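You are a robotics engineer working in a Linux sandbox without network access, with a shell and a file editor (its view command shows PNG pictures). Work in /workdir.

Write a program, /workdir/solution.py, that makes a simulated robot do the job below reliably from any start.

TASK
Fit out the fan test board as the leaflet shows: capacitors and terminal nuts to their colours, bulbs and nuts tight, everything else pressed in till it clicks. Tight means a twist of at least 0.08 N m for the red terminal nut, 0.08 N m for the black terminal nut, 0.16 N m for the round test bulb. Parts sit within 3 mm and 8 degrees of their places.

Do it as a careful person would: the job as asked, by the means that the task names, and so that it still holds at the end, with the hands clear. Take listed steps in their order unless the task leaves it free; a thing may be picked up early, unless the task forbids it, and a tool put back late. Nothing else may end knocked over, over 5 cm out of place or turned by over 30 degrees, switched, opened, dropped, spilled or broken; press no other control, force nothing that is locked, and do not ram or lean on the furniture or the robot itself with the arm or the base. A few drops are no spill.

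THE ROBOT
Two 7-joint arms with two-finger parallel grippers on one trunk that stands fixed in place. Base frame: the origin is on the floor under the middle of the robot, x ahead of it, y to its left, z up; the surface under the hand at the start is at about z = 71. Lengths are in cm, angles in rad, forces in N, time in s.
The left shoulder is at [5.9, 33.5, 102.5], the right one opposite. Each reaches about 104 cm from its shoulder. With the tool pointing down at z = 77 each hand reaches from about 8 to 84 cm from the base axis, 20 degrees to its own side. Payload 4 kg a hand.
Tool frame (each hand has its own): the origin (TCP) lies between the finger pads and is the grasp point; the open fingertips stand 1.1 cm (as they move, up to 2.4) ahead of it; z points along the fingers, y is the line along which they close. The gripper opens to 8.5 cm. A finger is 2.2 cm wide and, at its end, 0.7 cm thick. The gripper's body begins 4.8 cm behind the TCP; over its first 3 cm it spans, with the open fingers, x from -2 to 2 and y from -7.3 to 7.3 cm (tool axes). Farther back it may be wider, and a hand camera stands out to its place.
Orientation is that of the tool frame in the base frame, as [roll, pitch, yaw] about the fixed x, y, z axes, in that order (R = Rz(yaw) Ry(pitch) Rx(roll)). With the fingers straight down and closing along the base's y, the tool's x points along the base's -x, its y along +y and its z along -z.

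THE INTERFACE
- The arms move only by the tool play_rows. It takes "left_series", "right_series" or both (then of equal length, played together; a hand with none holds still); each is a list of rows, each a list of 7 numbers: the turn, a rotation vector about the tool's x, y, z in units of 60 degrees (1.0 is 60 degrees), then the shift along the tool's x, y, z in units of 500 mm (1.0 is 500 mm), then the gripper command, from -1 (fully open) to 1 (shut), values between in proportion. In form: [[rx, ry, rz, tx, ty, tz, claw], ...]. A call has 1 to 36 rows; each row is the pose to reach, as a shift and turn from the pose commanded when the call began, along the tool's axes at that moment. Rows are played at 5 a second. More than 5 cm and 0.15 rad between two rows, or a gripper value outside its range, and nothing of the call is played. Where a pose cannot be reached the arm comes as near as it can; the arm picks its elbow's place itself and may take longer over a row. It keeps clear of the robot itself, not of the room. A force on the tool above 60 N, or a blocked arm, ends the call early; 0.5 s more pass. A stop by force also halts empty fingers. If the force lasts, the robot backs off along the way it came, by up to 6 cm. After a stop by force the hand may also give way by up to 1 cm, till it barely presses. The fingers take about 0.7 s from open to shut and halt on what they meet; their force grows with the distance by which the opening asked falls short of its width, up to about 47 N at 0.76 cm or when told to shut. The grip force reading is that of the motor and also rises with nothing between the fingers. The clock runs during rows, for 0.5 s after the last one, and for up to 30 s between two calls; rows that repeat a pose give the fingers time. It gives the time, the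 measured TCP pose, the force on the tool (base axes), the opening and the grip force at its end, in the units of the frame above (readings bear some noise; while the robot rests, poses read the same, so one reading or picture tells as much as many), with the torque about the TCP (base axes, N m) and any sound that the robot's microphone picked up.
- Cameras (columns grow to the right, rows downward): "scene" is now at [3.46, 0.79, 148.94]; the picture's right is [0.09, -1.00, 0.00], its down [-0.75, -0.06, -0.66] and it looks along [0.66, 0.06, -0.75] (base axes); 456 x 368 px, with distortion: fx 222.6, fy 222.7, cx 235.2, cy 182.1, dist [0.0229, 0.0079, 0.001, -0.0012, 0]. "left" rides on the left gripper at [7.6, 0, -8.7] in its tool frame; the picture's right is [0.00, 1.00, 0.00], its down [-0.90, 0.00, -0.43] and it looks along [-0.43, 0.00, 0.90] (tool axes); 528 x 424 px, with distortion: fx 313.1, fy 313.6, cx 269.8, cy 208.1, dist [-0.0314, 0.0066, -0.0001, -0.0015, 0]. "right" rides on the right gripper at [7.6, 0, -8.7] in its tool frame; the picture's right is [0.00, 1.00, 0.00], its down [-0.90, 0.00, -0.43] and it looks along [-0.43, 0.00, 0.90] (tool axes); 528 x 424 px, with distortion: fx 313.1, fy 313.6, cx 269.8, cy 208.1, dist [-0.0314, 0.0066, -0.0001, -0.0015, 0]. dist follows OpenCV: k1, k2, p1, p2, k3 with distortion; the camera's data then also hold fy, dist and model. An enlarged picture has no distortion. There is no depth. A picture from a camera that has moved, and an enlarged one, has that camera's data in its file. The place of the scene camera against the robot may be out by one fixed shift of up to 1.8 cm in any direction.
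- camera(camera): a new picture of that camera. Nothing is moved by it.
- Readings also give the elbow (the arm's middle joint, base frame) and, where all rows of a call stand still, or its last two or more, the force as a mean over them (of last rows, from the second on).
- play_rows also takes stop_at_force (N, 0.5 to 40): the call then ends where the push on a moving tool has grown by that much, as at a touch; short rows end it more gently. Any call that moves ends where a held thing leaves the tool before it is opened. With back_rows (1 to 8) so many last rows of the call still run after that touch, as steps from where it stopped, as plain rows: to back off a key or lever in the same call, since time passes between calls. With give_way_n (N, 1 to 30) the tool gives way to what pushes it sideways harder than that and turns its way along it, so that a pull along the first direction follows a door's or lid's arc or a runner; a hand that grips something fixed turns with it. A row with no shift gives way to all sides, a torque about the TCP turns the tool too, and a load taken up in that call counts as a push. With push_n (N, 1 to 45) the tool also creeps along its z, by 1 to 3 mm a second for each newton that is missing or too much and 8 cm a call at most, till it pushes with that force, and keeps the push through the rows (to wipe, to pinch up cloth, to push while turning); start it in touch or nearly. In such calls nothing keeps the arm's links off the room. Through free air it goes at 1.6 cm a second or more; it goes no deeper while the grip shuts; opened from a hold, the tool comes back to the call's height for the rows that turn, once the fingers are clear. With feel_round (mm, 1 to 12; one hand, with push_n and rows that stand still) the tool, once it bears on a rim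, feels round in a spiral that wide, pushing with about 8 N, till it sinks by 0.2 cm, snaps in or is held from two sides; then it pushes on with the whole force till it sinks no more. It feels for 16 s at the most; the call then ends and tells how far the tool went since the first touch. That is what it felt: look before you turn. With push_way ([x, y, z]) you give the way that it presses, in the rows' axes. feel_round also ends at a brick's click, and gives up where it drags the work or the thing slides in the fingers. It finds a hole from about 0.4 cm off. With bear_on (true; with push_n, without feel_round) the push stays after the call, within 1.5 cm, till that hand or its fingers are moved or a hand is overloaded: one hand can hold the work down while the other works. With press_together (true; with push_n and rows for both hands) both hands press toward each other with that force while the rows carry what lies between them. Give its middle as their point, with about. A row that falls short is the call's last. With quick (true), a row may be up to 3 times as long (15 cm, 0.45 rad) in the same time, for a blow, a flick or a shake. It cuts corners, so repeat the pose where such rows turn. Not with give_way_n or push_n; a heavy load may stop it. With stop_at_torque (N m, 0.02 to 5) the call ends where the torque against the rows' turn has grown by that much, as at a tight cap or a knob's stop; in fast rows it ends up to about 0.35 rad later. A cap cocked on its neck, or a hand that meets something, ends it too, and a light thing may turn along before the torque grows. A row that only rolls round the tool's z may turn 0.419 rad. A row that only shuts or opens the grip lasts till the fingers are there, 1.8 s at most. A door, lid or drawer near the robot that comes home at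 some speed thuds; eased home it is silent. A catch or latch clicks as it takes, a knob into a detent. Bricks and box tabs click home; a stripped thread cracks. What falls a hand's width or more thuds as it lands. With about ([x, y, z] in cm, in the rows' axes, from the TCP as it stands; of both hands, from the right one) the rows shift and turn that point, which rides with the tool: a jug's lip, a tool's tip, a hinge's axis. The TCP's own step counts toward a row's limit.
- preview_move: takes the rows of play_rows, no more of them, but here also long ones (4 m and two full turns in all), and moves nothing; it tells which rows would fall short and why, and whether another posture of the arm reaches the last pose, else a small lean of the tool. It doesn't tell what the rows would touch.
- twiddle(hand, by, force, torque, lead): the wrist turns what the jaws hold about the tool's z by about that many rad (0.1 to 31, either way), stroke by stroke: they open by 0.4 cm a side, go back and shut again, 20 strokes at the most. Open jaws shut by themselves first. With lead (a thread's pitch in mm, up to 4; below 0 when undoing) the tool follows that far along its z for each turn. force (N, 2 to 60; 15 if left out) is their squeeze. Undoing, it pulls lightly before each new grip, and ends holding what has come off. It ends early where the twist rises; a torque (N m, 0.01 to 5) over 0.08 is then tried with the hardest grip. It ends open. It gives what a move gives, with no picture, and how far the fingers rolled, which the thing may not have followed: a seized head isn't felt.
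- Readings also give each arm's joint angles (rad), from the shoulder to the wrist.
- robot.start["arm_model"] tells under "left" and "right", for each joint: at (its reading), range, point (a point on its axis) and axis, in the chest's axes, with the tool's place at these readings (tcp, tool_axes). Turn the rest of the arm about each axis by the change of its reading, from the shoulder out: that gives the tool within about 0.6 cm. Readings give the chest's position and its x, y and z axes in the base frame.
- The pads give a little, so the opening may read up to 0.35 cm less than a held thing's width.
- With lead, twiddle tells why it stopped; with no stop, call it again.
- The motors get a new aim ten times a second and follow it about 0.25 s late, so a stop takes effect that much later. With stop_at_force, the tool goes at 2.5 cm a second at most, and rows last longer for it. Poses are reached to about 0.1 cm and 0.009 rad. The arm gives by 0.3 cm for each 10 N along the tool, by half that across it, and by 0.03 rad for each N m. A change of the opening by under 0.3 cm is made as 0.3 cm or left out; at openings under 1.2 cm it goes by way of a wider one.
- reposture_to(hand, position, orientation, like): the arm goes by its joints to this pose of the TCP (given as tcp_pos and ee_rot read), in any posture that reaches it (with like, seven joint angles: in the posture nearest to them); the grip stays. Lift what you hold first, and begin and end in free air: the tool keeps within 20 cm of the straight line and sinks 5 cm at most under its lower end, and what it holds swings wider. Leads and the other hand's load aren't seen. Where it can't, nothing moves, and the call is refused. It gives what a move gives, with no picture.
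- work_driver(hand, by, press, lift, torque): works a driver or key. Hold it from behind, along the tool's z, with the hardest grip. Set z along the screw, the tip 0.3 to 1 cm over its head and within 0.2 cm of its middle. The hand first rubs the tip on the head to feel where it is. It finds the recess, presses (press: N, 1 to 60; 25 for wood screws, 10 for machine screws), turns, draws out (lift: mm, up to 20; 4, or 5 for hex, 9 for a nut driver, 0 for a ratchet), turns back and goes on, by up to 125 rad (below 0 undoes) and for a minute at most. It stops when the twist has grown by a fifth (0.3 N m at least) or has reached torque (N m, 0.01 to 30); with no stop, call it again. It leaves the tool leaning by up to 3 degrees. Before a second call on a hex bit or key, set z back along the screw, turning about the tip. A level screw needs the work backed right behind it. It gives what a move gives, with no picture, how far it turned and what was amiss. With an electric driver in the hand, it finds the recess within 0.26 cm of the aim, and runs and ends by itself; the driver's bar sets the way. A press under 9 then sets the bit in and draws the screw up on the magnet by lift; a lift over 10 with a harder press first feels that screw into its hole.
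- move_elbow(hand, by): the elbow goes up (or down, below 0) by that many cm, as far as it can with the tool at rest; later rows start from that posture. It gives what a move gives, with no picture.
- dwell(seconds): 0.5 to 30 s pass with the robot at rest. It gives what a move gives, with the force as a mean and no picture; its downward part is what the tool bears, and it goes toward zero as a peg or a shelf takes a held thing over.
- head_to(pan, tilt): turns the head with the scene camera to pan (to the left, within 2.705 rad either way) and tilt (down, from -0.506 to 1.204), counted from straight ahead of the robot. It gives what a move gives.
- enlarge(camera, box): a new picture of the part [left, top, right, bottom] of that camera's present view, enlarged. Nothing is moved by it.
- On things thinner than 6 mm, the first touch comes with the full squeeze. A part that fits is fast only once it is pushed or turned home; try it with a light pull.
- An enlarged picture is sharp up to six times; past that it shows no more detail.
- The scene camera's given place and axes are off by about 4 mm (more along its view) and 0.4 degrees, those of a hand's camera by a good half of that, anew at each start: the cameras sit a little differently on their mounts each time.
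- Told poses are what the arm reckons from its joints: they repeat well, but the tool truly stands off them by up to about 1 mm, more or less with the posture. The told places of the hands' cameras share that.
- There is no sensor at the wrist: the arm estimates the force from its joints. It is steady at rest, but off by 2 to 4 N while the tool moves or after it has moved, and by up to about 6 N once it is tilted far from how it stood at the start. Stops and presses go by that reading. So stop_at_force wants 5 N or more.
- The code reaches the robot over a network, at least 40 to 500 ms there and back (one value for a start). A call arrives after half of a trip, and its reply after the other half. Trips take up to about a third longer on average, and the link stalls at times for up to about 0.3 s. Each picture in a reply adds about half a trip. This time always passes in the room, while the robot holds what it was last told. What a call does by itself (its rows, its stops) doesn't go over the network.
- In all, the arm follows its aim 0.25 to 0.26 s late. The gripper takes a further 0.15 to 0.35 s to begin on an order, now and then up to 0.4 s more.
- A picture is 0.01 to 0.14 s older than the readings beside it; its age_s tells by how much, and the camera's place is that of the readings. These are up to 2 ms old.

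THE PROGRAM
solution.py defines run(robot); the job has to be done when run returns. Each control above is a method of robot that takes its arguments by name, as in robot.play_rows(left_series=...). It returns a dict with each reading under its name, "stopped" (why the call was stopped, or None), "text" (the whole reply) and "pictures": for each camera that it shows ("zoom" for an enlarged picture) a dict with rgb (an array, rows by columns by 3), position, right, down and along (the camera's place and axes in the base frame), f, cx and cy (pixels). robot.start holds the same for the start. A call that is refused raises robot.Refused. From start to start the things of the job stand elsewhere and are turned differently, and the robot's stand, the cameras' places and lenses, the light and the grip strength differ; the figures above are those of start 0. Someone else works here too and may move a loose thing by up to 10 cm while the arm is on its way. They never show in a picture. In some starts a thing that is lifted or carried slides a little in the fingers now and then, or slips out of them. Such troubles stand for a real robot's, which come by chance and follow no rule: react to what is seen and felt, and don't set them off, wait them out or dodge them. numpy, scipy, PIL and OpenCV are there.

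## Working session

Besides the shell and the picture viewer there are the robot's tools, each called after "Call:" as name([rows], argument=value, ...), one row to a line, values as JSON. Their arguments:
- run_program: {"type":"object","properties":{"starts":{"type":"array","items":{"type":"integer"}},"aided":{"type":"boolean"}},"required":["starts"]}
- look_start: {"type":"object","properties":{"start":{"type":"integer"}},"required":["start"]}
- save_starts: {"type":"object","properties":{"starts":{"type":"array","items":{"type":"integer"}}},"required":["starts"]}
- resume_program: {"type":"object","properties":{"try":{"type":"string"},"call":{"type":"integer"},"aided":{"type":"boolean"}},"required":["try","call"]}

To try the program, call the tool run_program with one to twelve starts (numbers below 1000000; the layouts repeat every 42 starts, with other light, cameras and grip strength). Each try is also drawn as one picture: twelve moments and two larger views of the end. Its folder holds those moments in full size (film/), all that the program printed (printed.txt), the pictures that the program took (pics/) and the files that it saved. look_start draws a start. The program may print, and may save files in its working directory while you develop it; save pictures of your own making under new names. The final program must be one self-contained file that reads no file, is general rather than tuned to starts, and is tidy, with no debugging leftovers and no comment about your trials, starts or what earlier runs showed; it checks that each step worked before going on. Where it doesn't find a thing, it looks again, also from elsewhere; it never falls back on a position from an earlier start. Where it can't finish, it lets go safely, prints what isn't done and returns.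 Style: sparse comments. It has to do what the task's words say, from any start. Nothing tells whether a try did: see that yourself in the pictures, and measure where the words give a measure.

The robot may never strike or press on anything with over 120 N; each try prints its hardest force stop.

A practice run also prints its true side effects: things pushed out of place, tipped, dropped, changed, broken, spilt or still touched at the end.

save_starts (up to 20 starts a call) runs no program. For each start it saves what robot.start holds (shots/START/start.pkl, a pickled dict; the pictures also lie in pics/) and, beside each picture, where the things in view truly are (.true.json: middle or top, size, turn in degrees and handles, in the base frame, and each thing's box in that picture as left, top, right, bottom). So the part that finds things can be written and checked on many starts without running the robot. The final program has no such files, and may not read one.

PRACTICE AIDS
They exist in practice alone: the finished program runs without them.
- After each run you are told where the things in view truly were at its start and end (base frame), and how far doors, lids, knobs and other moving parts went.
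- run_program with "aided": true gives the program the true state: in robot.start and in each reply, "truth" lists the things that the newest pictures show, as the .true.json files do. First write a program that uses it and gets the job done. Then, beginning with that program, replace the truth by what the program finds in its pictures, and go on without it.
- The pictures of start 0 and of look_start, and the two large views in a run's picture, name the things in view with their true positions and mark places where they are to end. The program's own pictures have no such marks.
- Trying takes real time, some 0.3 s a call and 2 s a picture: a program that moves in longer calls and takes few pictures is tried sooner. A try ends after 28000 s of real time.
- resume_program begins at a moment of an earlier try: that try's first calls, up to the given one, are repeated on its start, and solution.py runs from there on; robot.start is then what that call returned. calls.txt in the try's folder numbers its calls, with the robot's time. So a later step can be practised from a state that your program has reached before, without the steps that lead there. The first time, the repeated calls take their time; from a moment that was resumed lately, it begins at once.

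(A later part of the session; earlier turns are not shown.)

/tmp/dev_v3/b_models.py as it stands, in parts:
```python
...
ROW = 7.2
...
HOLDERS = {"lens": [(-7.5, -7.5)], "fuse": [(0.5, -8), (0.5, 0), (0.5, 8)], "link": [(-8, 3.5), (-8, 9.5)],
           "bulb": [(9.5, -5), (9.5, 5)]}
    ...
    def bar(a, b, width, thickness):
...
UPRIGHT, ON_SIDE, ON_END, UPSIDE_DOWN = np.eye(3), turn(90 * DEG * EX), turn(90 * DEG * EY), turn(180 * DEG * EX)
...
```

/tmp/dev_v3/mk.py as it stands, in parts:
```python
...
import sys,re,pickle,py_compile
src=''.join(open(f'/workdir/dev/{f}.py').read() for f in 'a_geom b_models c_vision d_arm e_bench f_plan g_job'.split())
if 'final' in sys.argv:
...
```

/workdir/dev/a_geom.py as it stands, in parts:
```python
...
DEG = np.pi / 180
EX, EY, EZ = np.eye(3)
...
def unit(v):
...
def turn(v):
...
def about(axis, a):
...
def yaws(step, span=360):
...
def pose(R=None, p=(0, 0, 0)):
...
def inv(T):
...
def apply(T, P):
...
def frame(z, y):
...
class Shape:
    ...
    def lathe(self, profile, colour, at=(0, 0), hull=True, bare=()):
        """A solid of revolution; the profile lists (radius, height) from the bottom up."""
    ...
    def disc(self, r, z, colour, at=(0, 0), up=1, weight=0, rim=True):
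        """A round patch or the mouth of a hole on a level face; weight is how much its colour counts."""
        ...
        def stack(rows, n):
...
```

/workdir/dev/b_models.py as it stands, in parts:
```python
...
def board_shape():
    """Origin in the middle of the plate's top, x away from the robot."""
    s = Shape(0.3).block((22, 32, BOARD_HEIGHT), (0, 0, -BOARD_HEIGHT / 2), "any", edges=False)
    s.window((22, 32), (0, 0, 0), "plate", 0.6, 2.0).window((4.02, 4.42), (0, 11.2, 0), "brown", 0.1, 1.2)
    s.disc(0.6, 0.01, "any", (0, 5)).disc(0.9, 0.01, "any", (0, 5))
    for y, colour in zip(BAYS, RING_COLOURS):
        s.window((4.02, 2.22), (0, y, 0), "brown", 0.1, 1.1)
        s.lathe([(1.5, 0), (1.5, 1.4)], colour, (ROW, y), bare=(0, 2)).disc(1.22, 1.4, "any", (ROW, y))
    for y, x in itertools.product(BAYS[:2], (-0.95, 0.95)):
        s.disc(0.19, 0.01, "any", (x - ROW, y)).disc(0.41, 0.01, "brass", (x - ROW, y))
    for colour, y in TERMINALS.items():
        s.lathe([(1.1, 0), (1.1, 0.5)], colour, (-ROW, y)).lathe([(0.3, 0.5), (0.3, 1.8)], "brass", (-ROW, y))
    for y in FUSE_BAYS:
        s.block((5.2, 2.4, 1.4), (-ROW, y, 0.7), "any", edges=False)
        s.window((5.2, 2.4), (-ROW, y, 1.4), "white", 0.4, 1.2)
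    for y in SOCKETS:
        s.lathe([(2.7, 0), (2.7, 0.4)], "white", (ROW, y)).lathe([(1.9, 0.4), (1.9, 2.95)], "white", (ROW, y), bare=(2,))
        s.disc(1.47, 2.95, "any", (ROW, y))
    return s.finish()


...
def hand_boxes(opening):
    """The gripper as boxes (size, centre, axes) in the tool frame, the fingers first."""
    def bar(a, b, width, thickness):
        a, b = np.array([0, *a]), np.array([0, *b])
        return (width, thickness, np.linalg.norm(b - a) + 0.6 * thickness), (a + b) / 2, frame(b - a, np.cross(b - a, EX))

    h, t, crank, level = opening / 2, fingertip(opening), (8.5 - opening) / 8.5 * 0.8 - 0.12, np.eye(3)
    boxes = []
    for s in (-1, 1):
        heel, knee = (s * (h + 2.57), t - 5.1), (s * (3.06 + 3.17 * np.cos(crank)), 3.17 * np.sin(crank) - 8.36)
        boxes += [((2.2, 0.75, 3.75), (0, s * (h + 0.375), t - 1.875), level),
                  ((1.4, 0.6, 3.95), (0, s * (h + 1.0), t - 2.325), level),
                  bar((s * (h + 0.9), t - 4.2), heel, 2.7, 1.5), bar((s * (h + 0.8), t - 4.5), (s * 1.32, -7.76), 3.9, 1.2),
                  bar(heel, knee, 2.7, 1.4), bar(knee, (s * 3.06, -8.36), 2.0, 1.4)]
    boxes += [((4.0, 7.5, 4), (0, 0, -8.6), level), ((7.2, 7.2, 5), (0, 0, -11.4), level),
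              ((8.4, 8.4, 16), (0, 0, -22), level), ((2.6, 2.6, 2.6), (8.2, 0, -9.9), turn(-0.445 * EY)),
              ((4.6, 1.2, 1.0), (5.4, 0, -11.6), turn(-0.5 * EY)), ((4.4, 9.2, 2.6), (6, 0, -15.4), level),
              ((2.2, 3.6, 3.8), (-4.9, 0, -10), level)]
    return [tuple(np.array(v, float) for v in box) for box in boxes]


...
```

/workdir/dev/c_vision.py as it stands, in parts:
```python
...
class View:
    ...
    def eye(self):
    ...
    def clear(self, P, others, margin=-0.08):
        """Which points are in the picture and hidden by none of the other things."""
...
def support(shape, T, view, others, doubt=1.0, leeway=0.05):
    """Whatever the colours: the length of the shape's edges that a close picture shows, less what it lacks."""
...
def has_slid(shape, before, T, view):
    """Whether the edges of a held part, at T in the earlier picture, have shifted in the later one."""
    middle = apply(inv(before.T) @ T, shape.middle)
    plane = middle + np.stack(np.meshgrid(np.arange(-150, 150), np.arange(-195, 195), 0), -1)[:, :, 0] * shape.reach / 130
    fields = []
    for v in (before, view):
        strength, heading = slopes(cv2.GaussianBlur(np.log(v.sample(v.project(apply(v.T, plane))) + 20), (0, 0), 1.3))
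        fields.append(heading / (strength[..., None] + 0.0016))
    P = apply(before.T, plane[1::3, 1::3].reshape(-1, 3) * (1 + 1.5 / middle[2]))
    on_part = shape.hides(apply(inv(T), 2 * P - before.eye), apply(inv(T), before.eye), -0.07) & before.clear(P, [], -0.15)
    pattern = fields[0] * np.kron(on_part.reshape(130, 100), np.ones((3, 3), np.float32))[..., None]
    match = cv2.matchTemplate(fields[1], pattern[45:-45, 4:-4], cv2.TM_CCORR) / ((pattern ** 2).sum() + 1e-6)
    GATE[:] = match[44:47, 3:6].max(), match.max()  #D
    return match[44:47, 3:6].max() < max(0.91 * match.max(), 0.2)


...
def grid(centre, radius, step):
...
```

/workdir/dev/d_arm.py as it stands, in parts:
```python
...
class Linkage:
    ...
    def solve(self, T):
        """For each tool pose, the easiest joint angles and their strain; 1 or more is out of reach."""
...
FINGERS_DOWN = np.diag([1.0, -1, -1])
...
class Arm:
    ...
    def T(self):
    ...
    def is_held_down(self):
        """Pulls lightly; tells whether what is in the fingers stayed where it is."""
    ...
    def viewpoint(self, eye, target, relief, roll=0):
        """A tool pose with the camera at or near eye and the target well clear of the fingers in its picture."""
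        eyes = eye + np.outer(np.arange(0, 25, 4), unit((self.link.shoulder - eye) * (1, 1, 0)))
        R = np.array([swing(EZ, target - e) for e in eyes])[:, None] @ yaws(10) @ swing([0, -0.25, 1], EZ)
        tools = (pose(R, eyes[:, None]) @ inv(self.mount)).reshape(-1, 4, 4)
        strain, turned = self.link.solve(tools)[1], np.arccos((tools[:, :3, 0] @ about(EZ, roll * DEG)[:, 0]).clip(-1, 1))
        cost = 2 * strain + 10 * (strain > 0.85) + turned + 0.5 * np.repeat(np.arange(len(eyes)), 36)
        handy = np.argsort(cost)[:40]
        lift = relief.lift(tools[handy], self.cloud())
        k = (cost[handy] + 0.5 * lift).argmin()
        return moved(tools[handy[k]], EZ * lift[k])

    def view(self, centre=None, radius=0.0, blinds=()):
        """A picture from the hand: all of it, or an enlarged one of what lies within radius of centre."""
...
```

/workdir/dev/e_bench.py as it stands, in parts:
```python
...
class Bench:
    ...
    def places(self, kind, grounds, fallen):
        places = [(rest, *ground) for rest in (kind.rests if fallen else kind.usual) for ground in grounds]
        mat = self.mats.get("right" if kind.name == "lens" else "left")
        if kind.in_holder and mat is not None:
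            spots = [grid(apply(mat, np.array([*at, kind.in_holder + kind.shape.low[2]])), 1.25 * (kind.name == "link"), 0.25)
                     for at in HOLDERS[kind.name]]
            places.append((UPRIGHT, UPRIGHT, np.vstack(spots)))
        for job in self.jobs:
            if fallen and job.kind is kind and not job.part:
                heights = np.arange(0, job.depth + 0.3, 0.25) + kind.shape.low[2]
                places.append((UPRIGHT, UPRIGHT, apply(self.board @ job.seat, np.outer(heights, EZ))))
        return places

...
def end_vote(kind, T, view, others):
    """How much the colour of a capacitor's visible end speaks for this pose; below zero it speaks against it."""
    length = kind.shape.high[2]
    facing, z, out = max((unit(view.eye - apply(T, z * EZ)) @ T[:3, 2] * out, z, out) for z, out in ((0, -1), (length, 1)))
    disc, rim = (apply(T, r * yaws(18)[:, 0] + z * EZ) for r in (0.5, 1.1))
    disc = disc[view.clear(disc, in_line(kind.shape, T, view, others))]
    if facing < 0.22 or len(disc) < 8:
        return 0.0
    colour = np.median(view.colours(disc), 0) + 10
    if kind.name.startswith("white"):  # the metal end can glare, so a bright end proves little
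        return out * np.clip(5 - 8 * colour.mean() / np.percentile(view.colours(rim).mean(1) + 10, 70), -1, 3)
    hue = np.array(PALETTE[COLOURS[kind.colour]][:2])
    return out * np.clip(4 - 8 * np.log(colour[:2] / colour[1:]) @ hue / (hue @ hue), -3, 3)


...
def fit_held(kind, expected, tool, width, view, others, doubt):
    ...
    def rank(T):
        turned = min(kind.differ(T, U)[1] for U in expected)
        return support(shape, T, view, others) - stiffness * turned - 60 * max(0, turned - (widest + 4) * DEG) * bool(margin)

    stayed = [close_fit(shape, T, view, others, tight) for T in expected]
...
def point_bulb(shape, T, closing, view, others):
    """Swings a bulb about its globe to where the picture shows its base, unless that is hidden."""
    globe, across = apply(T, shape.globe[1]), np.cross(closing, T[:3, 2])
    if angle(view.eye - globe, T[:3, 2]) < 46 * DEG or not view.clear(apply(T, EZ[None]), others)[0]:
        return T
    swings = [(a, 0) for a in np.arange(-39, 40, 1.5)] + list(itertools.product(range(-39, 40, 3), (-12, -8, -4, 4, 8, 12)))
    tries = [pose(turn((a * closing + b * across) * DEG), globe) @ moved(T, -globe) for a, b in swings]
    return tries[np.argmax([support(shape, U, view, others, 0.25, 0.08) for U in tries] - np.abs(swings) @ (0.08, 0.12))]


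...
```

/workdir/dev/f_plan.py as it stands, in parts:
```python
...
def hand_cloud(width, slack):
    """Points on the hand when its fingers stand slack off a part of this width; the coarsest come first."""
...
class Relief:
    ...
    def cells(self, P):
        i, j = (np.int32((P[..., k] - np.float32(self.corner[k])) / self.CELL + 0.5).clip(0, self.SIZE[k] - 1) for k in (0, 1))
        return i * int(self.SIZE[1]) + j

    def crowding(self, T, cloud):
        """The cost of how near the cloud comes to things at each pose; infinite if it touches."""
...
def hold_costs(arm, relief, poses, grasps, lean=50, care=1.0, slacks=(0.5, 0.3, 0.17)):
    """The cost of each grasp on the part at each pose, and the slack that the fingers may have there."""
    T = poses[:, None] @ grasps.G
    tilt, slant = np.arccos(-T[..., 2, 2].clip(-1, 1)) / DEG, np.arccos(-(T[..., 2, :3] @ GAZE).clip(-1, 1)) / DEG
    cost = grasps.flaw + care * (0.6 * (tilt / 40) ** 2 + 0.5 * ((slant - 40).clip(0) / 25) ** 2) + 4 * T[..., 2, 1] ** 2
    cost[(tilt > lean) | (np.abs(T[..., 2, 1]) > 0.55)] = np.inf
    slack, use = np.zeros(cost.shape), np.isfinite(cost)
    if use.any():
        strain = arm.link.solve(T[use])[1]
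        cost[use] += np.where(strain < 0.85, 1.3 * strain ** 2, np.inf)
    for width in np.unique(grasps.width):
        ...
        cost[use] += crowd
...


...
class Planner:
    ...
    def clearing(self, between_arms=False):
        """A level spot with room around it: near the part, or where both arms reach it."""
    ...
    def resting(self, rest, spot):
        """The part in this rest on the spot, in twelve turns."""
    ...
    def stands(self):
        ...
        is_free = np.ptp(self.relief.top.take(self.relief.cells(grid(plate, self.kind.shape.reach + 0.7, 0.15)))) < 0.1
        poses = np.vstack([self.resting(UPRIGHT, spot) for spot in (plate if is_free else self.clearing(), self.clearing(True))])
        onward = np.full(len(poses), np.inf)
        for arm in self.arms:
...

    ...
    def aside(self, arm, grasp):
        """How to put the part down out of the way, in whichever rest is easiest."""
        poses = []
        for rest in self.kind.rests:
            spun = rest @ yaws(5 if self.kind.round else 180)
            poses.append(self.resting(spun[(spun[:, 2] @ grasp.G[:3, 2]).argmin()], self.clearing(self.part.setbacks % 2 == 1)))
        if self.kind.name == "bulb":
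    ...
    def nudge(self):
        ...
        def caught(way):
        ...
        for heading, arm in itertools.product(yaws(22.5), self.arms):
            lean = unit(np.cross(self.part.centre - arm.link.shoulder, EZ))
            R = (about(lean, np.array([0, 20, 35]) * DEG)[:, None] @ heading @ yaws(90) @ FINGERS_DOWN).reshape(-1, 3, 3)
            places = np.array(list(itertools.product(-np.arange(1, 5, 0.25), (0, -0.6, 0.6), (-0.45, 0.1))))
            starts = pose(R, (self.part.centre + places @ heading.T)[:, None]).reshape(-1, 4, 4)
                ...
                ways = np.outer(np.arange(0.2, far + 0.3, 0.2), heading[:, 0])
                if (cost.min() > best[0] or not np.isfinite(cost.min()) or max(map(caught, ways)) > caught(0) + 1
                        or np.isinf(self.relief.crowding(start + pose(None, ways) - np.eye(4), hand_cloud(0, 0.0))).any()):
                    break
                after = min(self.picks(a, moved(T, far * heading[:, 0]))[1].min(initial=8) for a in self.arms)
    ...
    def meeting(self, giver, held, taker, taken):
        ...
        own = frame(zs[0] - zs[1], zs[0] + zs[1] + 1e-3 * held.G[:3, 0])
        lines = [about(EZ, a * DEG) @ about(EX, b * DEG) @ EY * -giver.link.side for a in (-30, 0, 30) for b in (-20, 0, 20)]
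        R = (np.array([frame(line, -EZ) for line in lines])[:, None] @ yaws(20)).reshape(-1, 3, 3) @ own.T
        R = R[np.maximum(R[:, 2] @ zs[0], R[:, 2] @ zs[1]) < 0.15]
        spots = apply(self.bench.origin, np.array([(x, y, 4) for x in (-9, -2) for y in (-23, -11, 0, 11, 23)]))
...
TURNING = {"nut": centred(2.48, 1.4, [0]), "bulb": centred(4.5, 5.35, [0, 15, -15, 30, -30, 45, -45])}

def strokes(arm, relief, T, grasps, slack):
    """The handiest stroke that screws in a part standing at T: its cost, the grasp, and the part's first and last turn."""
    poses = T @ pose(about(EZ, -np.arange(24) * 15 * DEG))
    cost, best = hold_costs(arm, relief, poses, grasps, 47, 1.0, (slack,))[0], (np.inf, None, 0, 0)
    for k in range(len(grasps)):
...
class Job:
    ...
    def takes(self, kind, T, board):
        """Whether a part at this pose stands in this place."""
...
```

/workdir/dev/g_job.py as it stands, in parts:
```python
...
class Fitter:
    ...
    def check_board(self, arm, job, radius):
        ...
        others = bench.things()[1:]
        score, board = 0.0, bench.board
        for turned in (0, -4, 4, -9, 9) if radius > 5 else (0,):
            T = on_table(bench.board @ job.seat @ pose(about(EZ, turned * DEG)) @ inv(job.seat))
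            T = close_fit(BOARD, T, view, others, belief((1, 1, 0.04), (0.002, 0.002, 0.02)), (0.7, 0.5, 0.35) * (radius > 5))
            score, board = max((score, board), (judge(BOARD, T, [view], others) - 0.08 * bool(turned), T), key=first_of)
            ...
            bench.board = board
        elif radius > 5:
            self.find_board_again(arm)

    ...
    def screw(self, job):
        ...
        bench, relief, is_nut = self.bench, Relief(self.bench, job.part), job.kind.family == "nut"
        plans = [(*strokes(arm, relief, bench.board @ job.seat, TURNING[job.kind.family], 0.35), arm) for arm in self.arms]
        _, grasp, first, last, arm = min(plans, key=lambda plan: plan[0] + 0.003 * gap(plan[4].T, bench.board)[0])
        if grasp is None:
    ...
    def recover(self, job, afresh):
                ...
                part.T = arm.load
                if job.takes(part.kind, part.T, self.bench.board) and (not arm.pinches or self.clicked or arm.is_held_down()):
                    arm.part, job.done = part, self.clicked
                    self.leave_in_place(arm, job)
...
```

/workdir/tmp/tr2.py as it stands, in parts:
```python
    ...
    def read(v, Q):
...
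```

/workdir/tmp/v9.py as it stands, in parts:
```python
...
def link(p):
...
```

```bash
cd /workdir && python3 - <<'E'
def sub(p,a,b):
    p='dev/'+p+'.py'; s=open(p).read(); assert s.count(a)==1,(p,a,s.count(a)); open(p,'w').write(s.replace(a,b))
sub('b_models','''        s.lathe([(2.7, 0), (2.7, 0.4)], "white", (ROW, y)).lathe([(1.9, 0.4), (1.9, 2.95)], "white", (ROW, y), bare=(2,))
        s.disc(1.47, 2.95, "any", (ROW, y))
''','''        s.lathe([(2.7, 0), (2.7, 0.4)], "white", (ROW, y))
        s.lathe([(1.9, 0.4), (1.9, 2.95)], "white", (ROW, y), bare=(2,)).disc(1.47, 2.95, "any", (ROW, y))
''')
sub('b_models','''        return (width, thickness, np.linalg.norm(b - a) + 0.6 * thickness), (a + b) / 2, frame(b - a, np.cross(b - a, EX))
''','''        length = np.linalg.norm(b - a) + 0.6 * thickness
        return (width, thickness, length), (a + b) / 2, frame(b - a, np.cross(b - a, EX))
''')
sub('b_models','''heel, 2.7, 1.5), bar((s''','''heel, 2.7, 1.5),
                  bar((s''')
sub('c_vision','''    plane = middle + np.stack(np.meshgrid(np.arange(-150, 150), np.arange(-195, 195), 0), -1)[:, :, 0] * shape.reach / 130
    fields = []
''','''    cells = np.stack(np.meshgrid(np.arange(-150, 150), np.arange(-195, 195), 0), -1)[:, :, 0]
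    plane, fields = middle + cells * shape.reach / 130, []
''')
sub('c_vision','''apply(inv(T), before.eye), -0.07) & before.clear(P, [], -0.15)
''','''apply(inv(T), before.eye), -0.07)
    on_part &= before.clear(P, [], -0.15)
''')
sub('d_arm','''        strain, turned = self.link.solve(tools)[1], np.arccos((tools[:, :3, 0] @ about(EZ, roll * DEG)[:, 0]).clip(-1, 1))
''','''        strain = self.link.solve(tools)[1]
        turned = np.arccos((tools[:, :3, 0] @ about(EZ, roll * DEG)[:, 0]).clip(-1, 1))
''')
sub('e_bench','''            spots = [grid(apply(mat, np.array([*at, kind.in_holder + kind.shape.low[2]])), 1.25 * (kind.name == "link"), 0.25)
                     for at in HOLDERS[kind.name]]
''','''            height, play = kind.in_holder + kind.shape.low[2], 1.25 * (kind.name == "link")
            spots = [grid(apply(mat, np.array([*at, height])), play, 0.25) for at in HOLDERS[kind.name]]
''')
sub('e_bench','''    length = kind.shape.high[2]
    facing, z, out = max((unit(view.eye - apply(T, z * EZ)) @ T[:3, 2] * out, z, out) for z, out in ((0, -1), (length, 1)))
''','''    ends = (0, -1), (kind.shape.high[2], 1)
    facing, z, out = max((unit(view.eye - apply(T, z * EZ)) @ T[:3, 2] * out, z, out) for z, out in ends)
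''')
sub('e_bench','''        return support(shape, T, view, others) - stiffness * turned - 60 * max(0, turned - (widest + 4) * DEG) * bool(margin)
''','''        too_far = max(0, turned - (widest + 4) * DEG) if margin else 0
        return support(shape, T, view, others) - stiffness * turned - 60 * too_far
''')
sub('e_bench','''    swings = [(a, 0) for a in np.arange(-39, 40, 1.5)] + list(itertools.product(range(-39, 40, 3), (-12, -8, -4, 4, 8, 12)))
''','''    swings = [(a, 0) for a in np.arange(-39, 40, 1.5)]
    swings += itertools.product(range(-39, 40, 3), (-12, -8, -4, 4, 8, 12))
''')
sub('e_bench','''    return tries[np.argmax([support(shape, U, view, others, 0.25, 0.08) for U in tries] - np.abs(swings) @ (0.08, 0.12))]
''','''    scores = np.array([support(shape, U, view, others, 0.25, 0.08) for U in tries])
    return tries[(scores - np.abs(swings) @ (0.08, 0.12)).argmax()]
''')
sub('f_plan','''        i, j = (np.int32((P[..., k] - np.float32(self.corner[k])) / self.CELL + 0.5).clip(0, self.SIZE[k] - 1) for k in (0, 1))
''','''        i, j = (np.int32((P[..., k] - np.float32(self.corner[k])) / self.CELL + 0.5).clip(0, self.SIZE[k] - 1)
                for k in (0, 1))
''')
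sub('f_plan','''    cost = grasps.flaw + care * (0.6 * (tilt / 40) ** 2 + 0.5 * ((slant - 40).clip(0) / 25) ** 2) + 4 * T[..., 2, 1] ** 2
''','''    awkward = 0.6 * (tilt / 40) ** 2 + 0.5 * ((slant - 40).clip(0) / 25) ** 2
    cost = grasps.flaw + care * awkward + 4 * T[..., 2, 1] ** 2
''')
sub('f_plan','''        poses = np.vstack([self.resting(UPRIGHT, spot) for spot in (plate if is_free else self.clearing(), self.clearing(True))])
''','''        spots = plate if is_free else self.clearing(), self.clearing(True)
        poses = np.vstack([self.resting(UPRIGHT, spot) for spot in spots])
''')
sub('f_plan','''        poses = []
        for rest in self.kind.rests:
''','''        poses, spot = [], self.clearing(self.part.setbacks % 2 == 1)
        for rest in self.kind.rests:
''')
sub('f_plan','''.argmin()], self.clearing(self.part.setbacks % 2 == 1)))''','''.argmin()], spot))''')
sub('f_plan','''            lean = unit(np.cross(self.part.centre - arm.link.shoulder, EZ))
            R = (about(lean, np.array([0, 20, 35]) * DEG)[:, None] @ heading @ yaws(90) @ FINGERS_DOWN).reshape(-1, 3, 3)
''','''            leans = about(unit(np.cross(self.part.centre - arm.link.shoulder, EZ)), np.array([0, 20, 35]) * DEG)
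            R = (leans[:, None] @ heading @ yaws(90) @ FINGERS_DOWN).reshape(-1, 3, 3)
''')
sub('f_plan','''                if (cost.min() > best[0] or not np.isfinite(cost.min()) or max(map(caught, ways)) > caught(0) + 1
                        or np.isinf(self.relief.crowding(start + pose(None, ways) - np.eye(4), hand_cloud(0, 0.0))).any()):
''','''                if (cost.min() > best[0] or not np.isfinite(cost.min()) or max(map(caught, ways)) > caught(0) + 1
                        or np.isinf(self.relief.crowding(pose(None, ways) @ start, hand_cloud(0, 0.0))).any()):
''')
sub('f_plan','''        lines = [about(EZ, a * DEG) @ about(EX, b * DEG) @ EY * -giver.link.side for a in (-30, 0, 30) for b in (-20, 0, 20)]
''','''        lines = [about(EZ, a * DEG) @ about(EX, b * DEG) @ EY * -giver.link.side
                 for a in (-30, 0, 30) for b in (-20, 0, 20)]
''')
sub('f_plan','''"""The handiest stroke that screws in a part standing at T: its cost, the grasp, and the part's first and last turn."""''','''"""The handiest stroke that screws in a part standing at T: its cost, its grasp, and its first and last turn."""''')
sub('g_job','''        score, board = 0.0, bench.board
''','''        score, board, wide = 0.0, bench.board, (0.7, 0.5, 0.35) if radius > 5 else ()
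''')
sub('g_job','''(0.002, 0.002, 0.02)), (0.7, 0.5, 0.35) * (radius > 5))''','''(0.002, 0.002, 0.02)), wide)''')
sub('g_job','''        for turned in (0, -4, 4, -9, 9) if radius > 5 else (0,):''','''        for turned in (0, -4, 4, -9, 9) if wide else (0,):''')
sub('g_job','''        elif radius > 5:
''','''        elif wide:
''')
sub('g_job','''        plans = [(*strokes(arm, relief, bench.board @ job.seat, TURNING[job.kind.family], 0.35), arm) for arm in self.arms]
''','''        plans = [(*strokes(arm, relief, bench.board @ job.seat, TURNING[job.kind.family]), arm) for arm in self.arms]
''')
sub('f_plan','def strokes(arm, relief, T, grasps, slack):','def strokes(arm, relief, T, grasps):')
sub('f_plan','47, 1.0, (slack,))[0], (np.inf','47, 1.0, (0.35,))[0], (np.inf')
sub('g_job','''                if job.takes(part.kind, part.T, self.bench.board) and (not arm.pinches or self.clicked or arm.is_held_down()):
''','''                in_place = job.takes(part.kind, part.T, self.bench.board)
                if in_place and (not arm.pinches or self.clicked or arm.is_held_down()):
''')
E
python3 dev/mk.py final; python3 tmp/lint.py; python3 dev/mk.py; cp -r dev /tmp/dev_v5
```

```text
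2425 lines
undefined []
2553 lines
```

```bash
cd /workdir; wc -l solution.py dev/*.py; ls; ls runs 2>/dev/null | tail -30
```

```text
  2553 solution.py
   279 dev/a_geom.py
   172 dev/b_models.py
   353 dev/c_vision.py
   269 dev/d_arm.py
     7 dev/ds.py
   237 dev/e_bench.py
   496 dev/f_plan.py
   678 dev/g_job.py
    38 dev/lib.py
    84 dev/measure.py
    47 dev/mini.py
    15 dev/mk.py
    14 dev/mont.py
    18 dev/off.py
    13 dev/ortho.py
    68 dev/z_debug.py
    10 dev/zm.py
  5351 total
__pycache__
data
dev
pics
runs
shots
solution.py
start0
tmp
019_start7
020_start0
020_start10
020_start11
020_start12
020_start2
020_start4
020_start6
020_start8
021_start1
021_start11
021_start15
021_start3
021_start4
021_start5
021_start6
021_start7
021_start9
022_start42
022_start44
022_start45
022_start50
022_start52
022_start54
022_start55
022_start56
022_start57
022_start58
022_start59
022_start60
```

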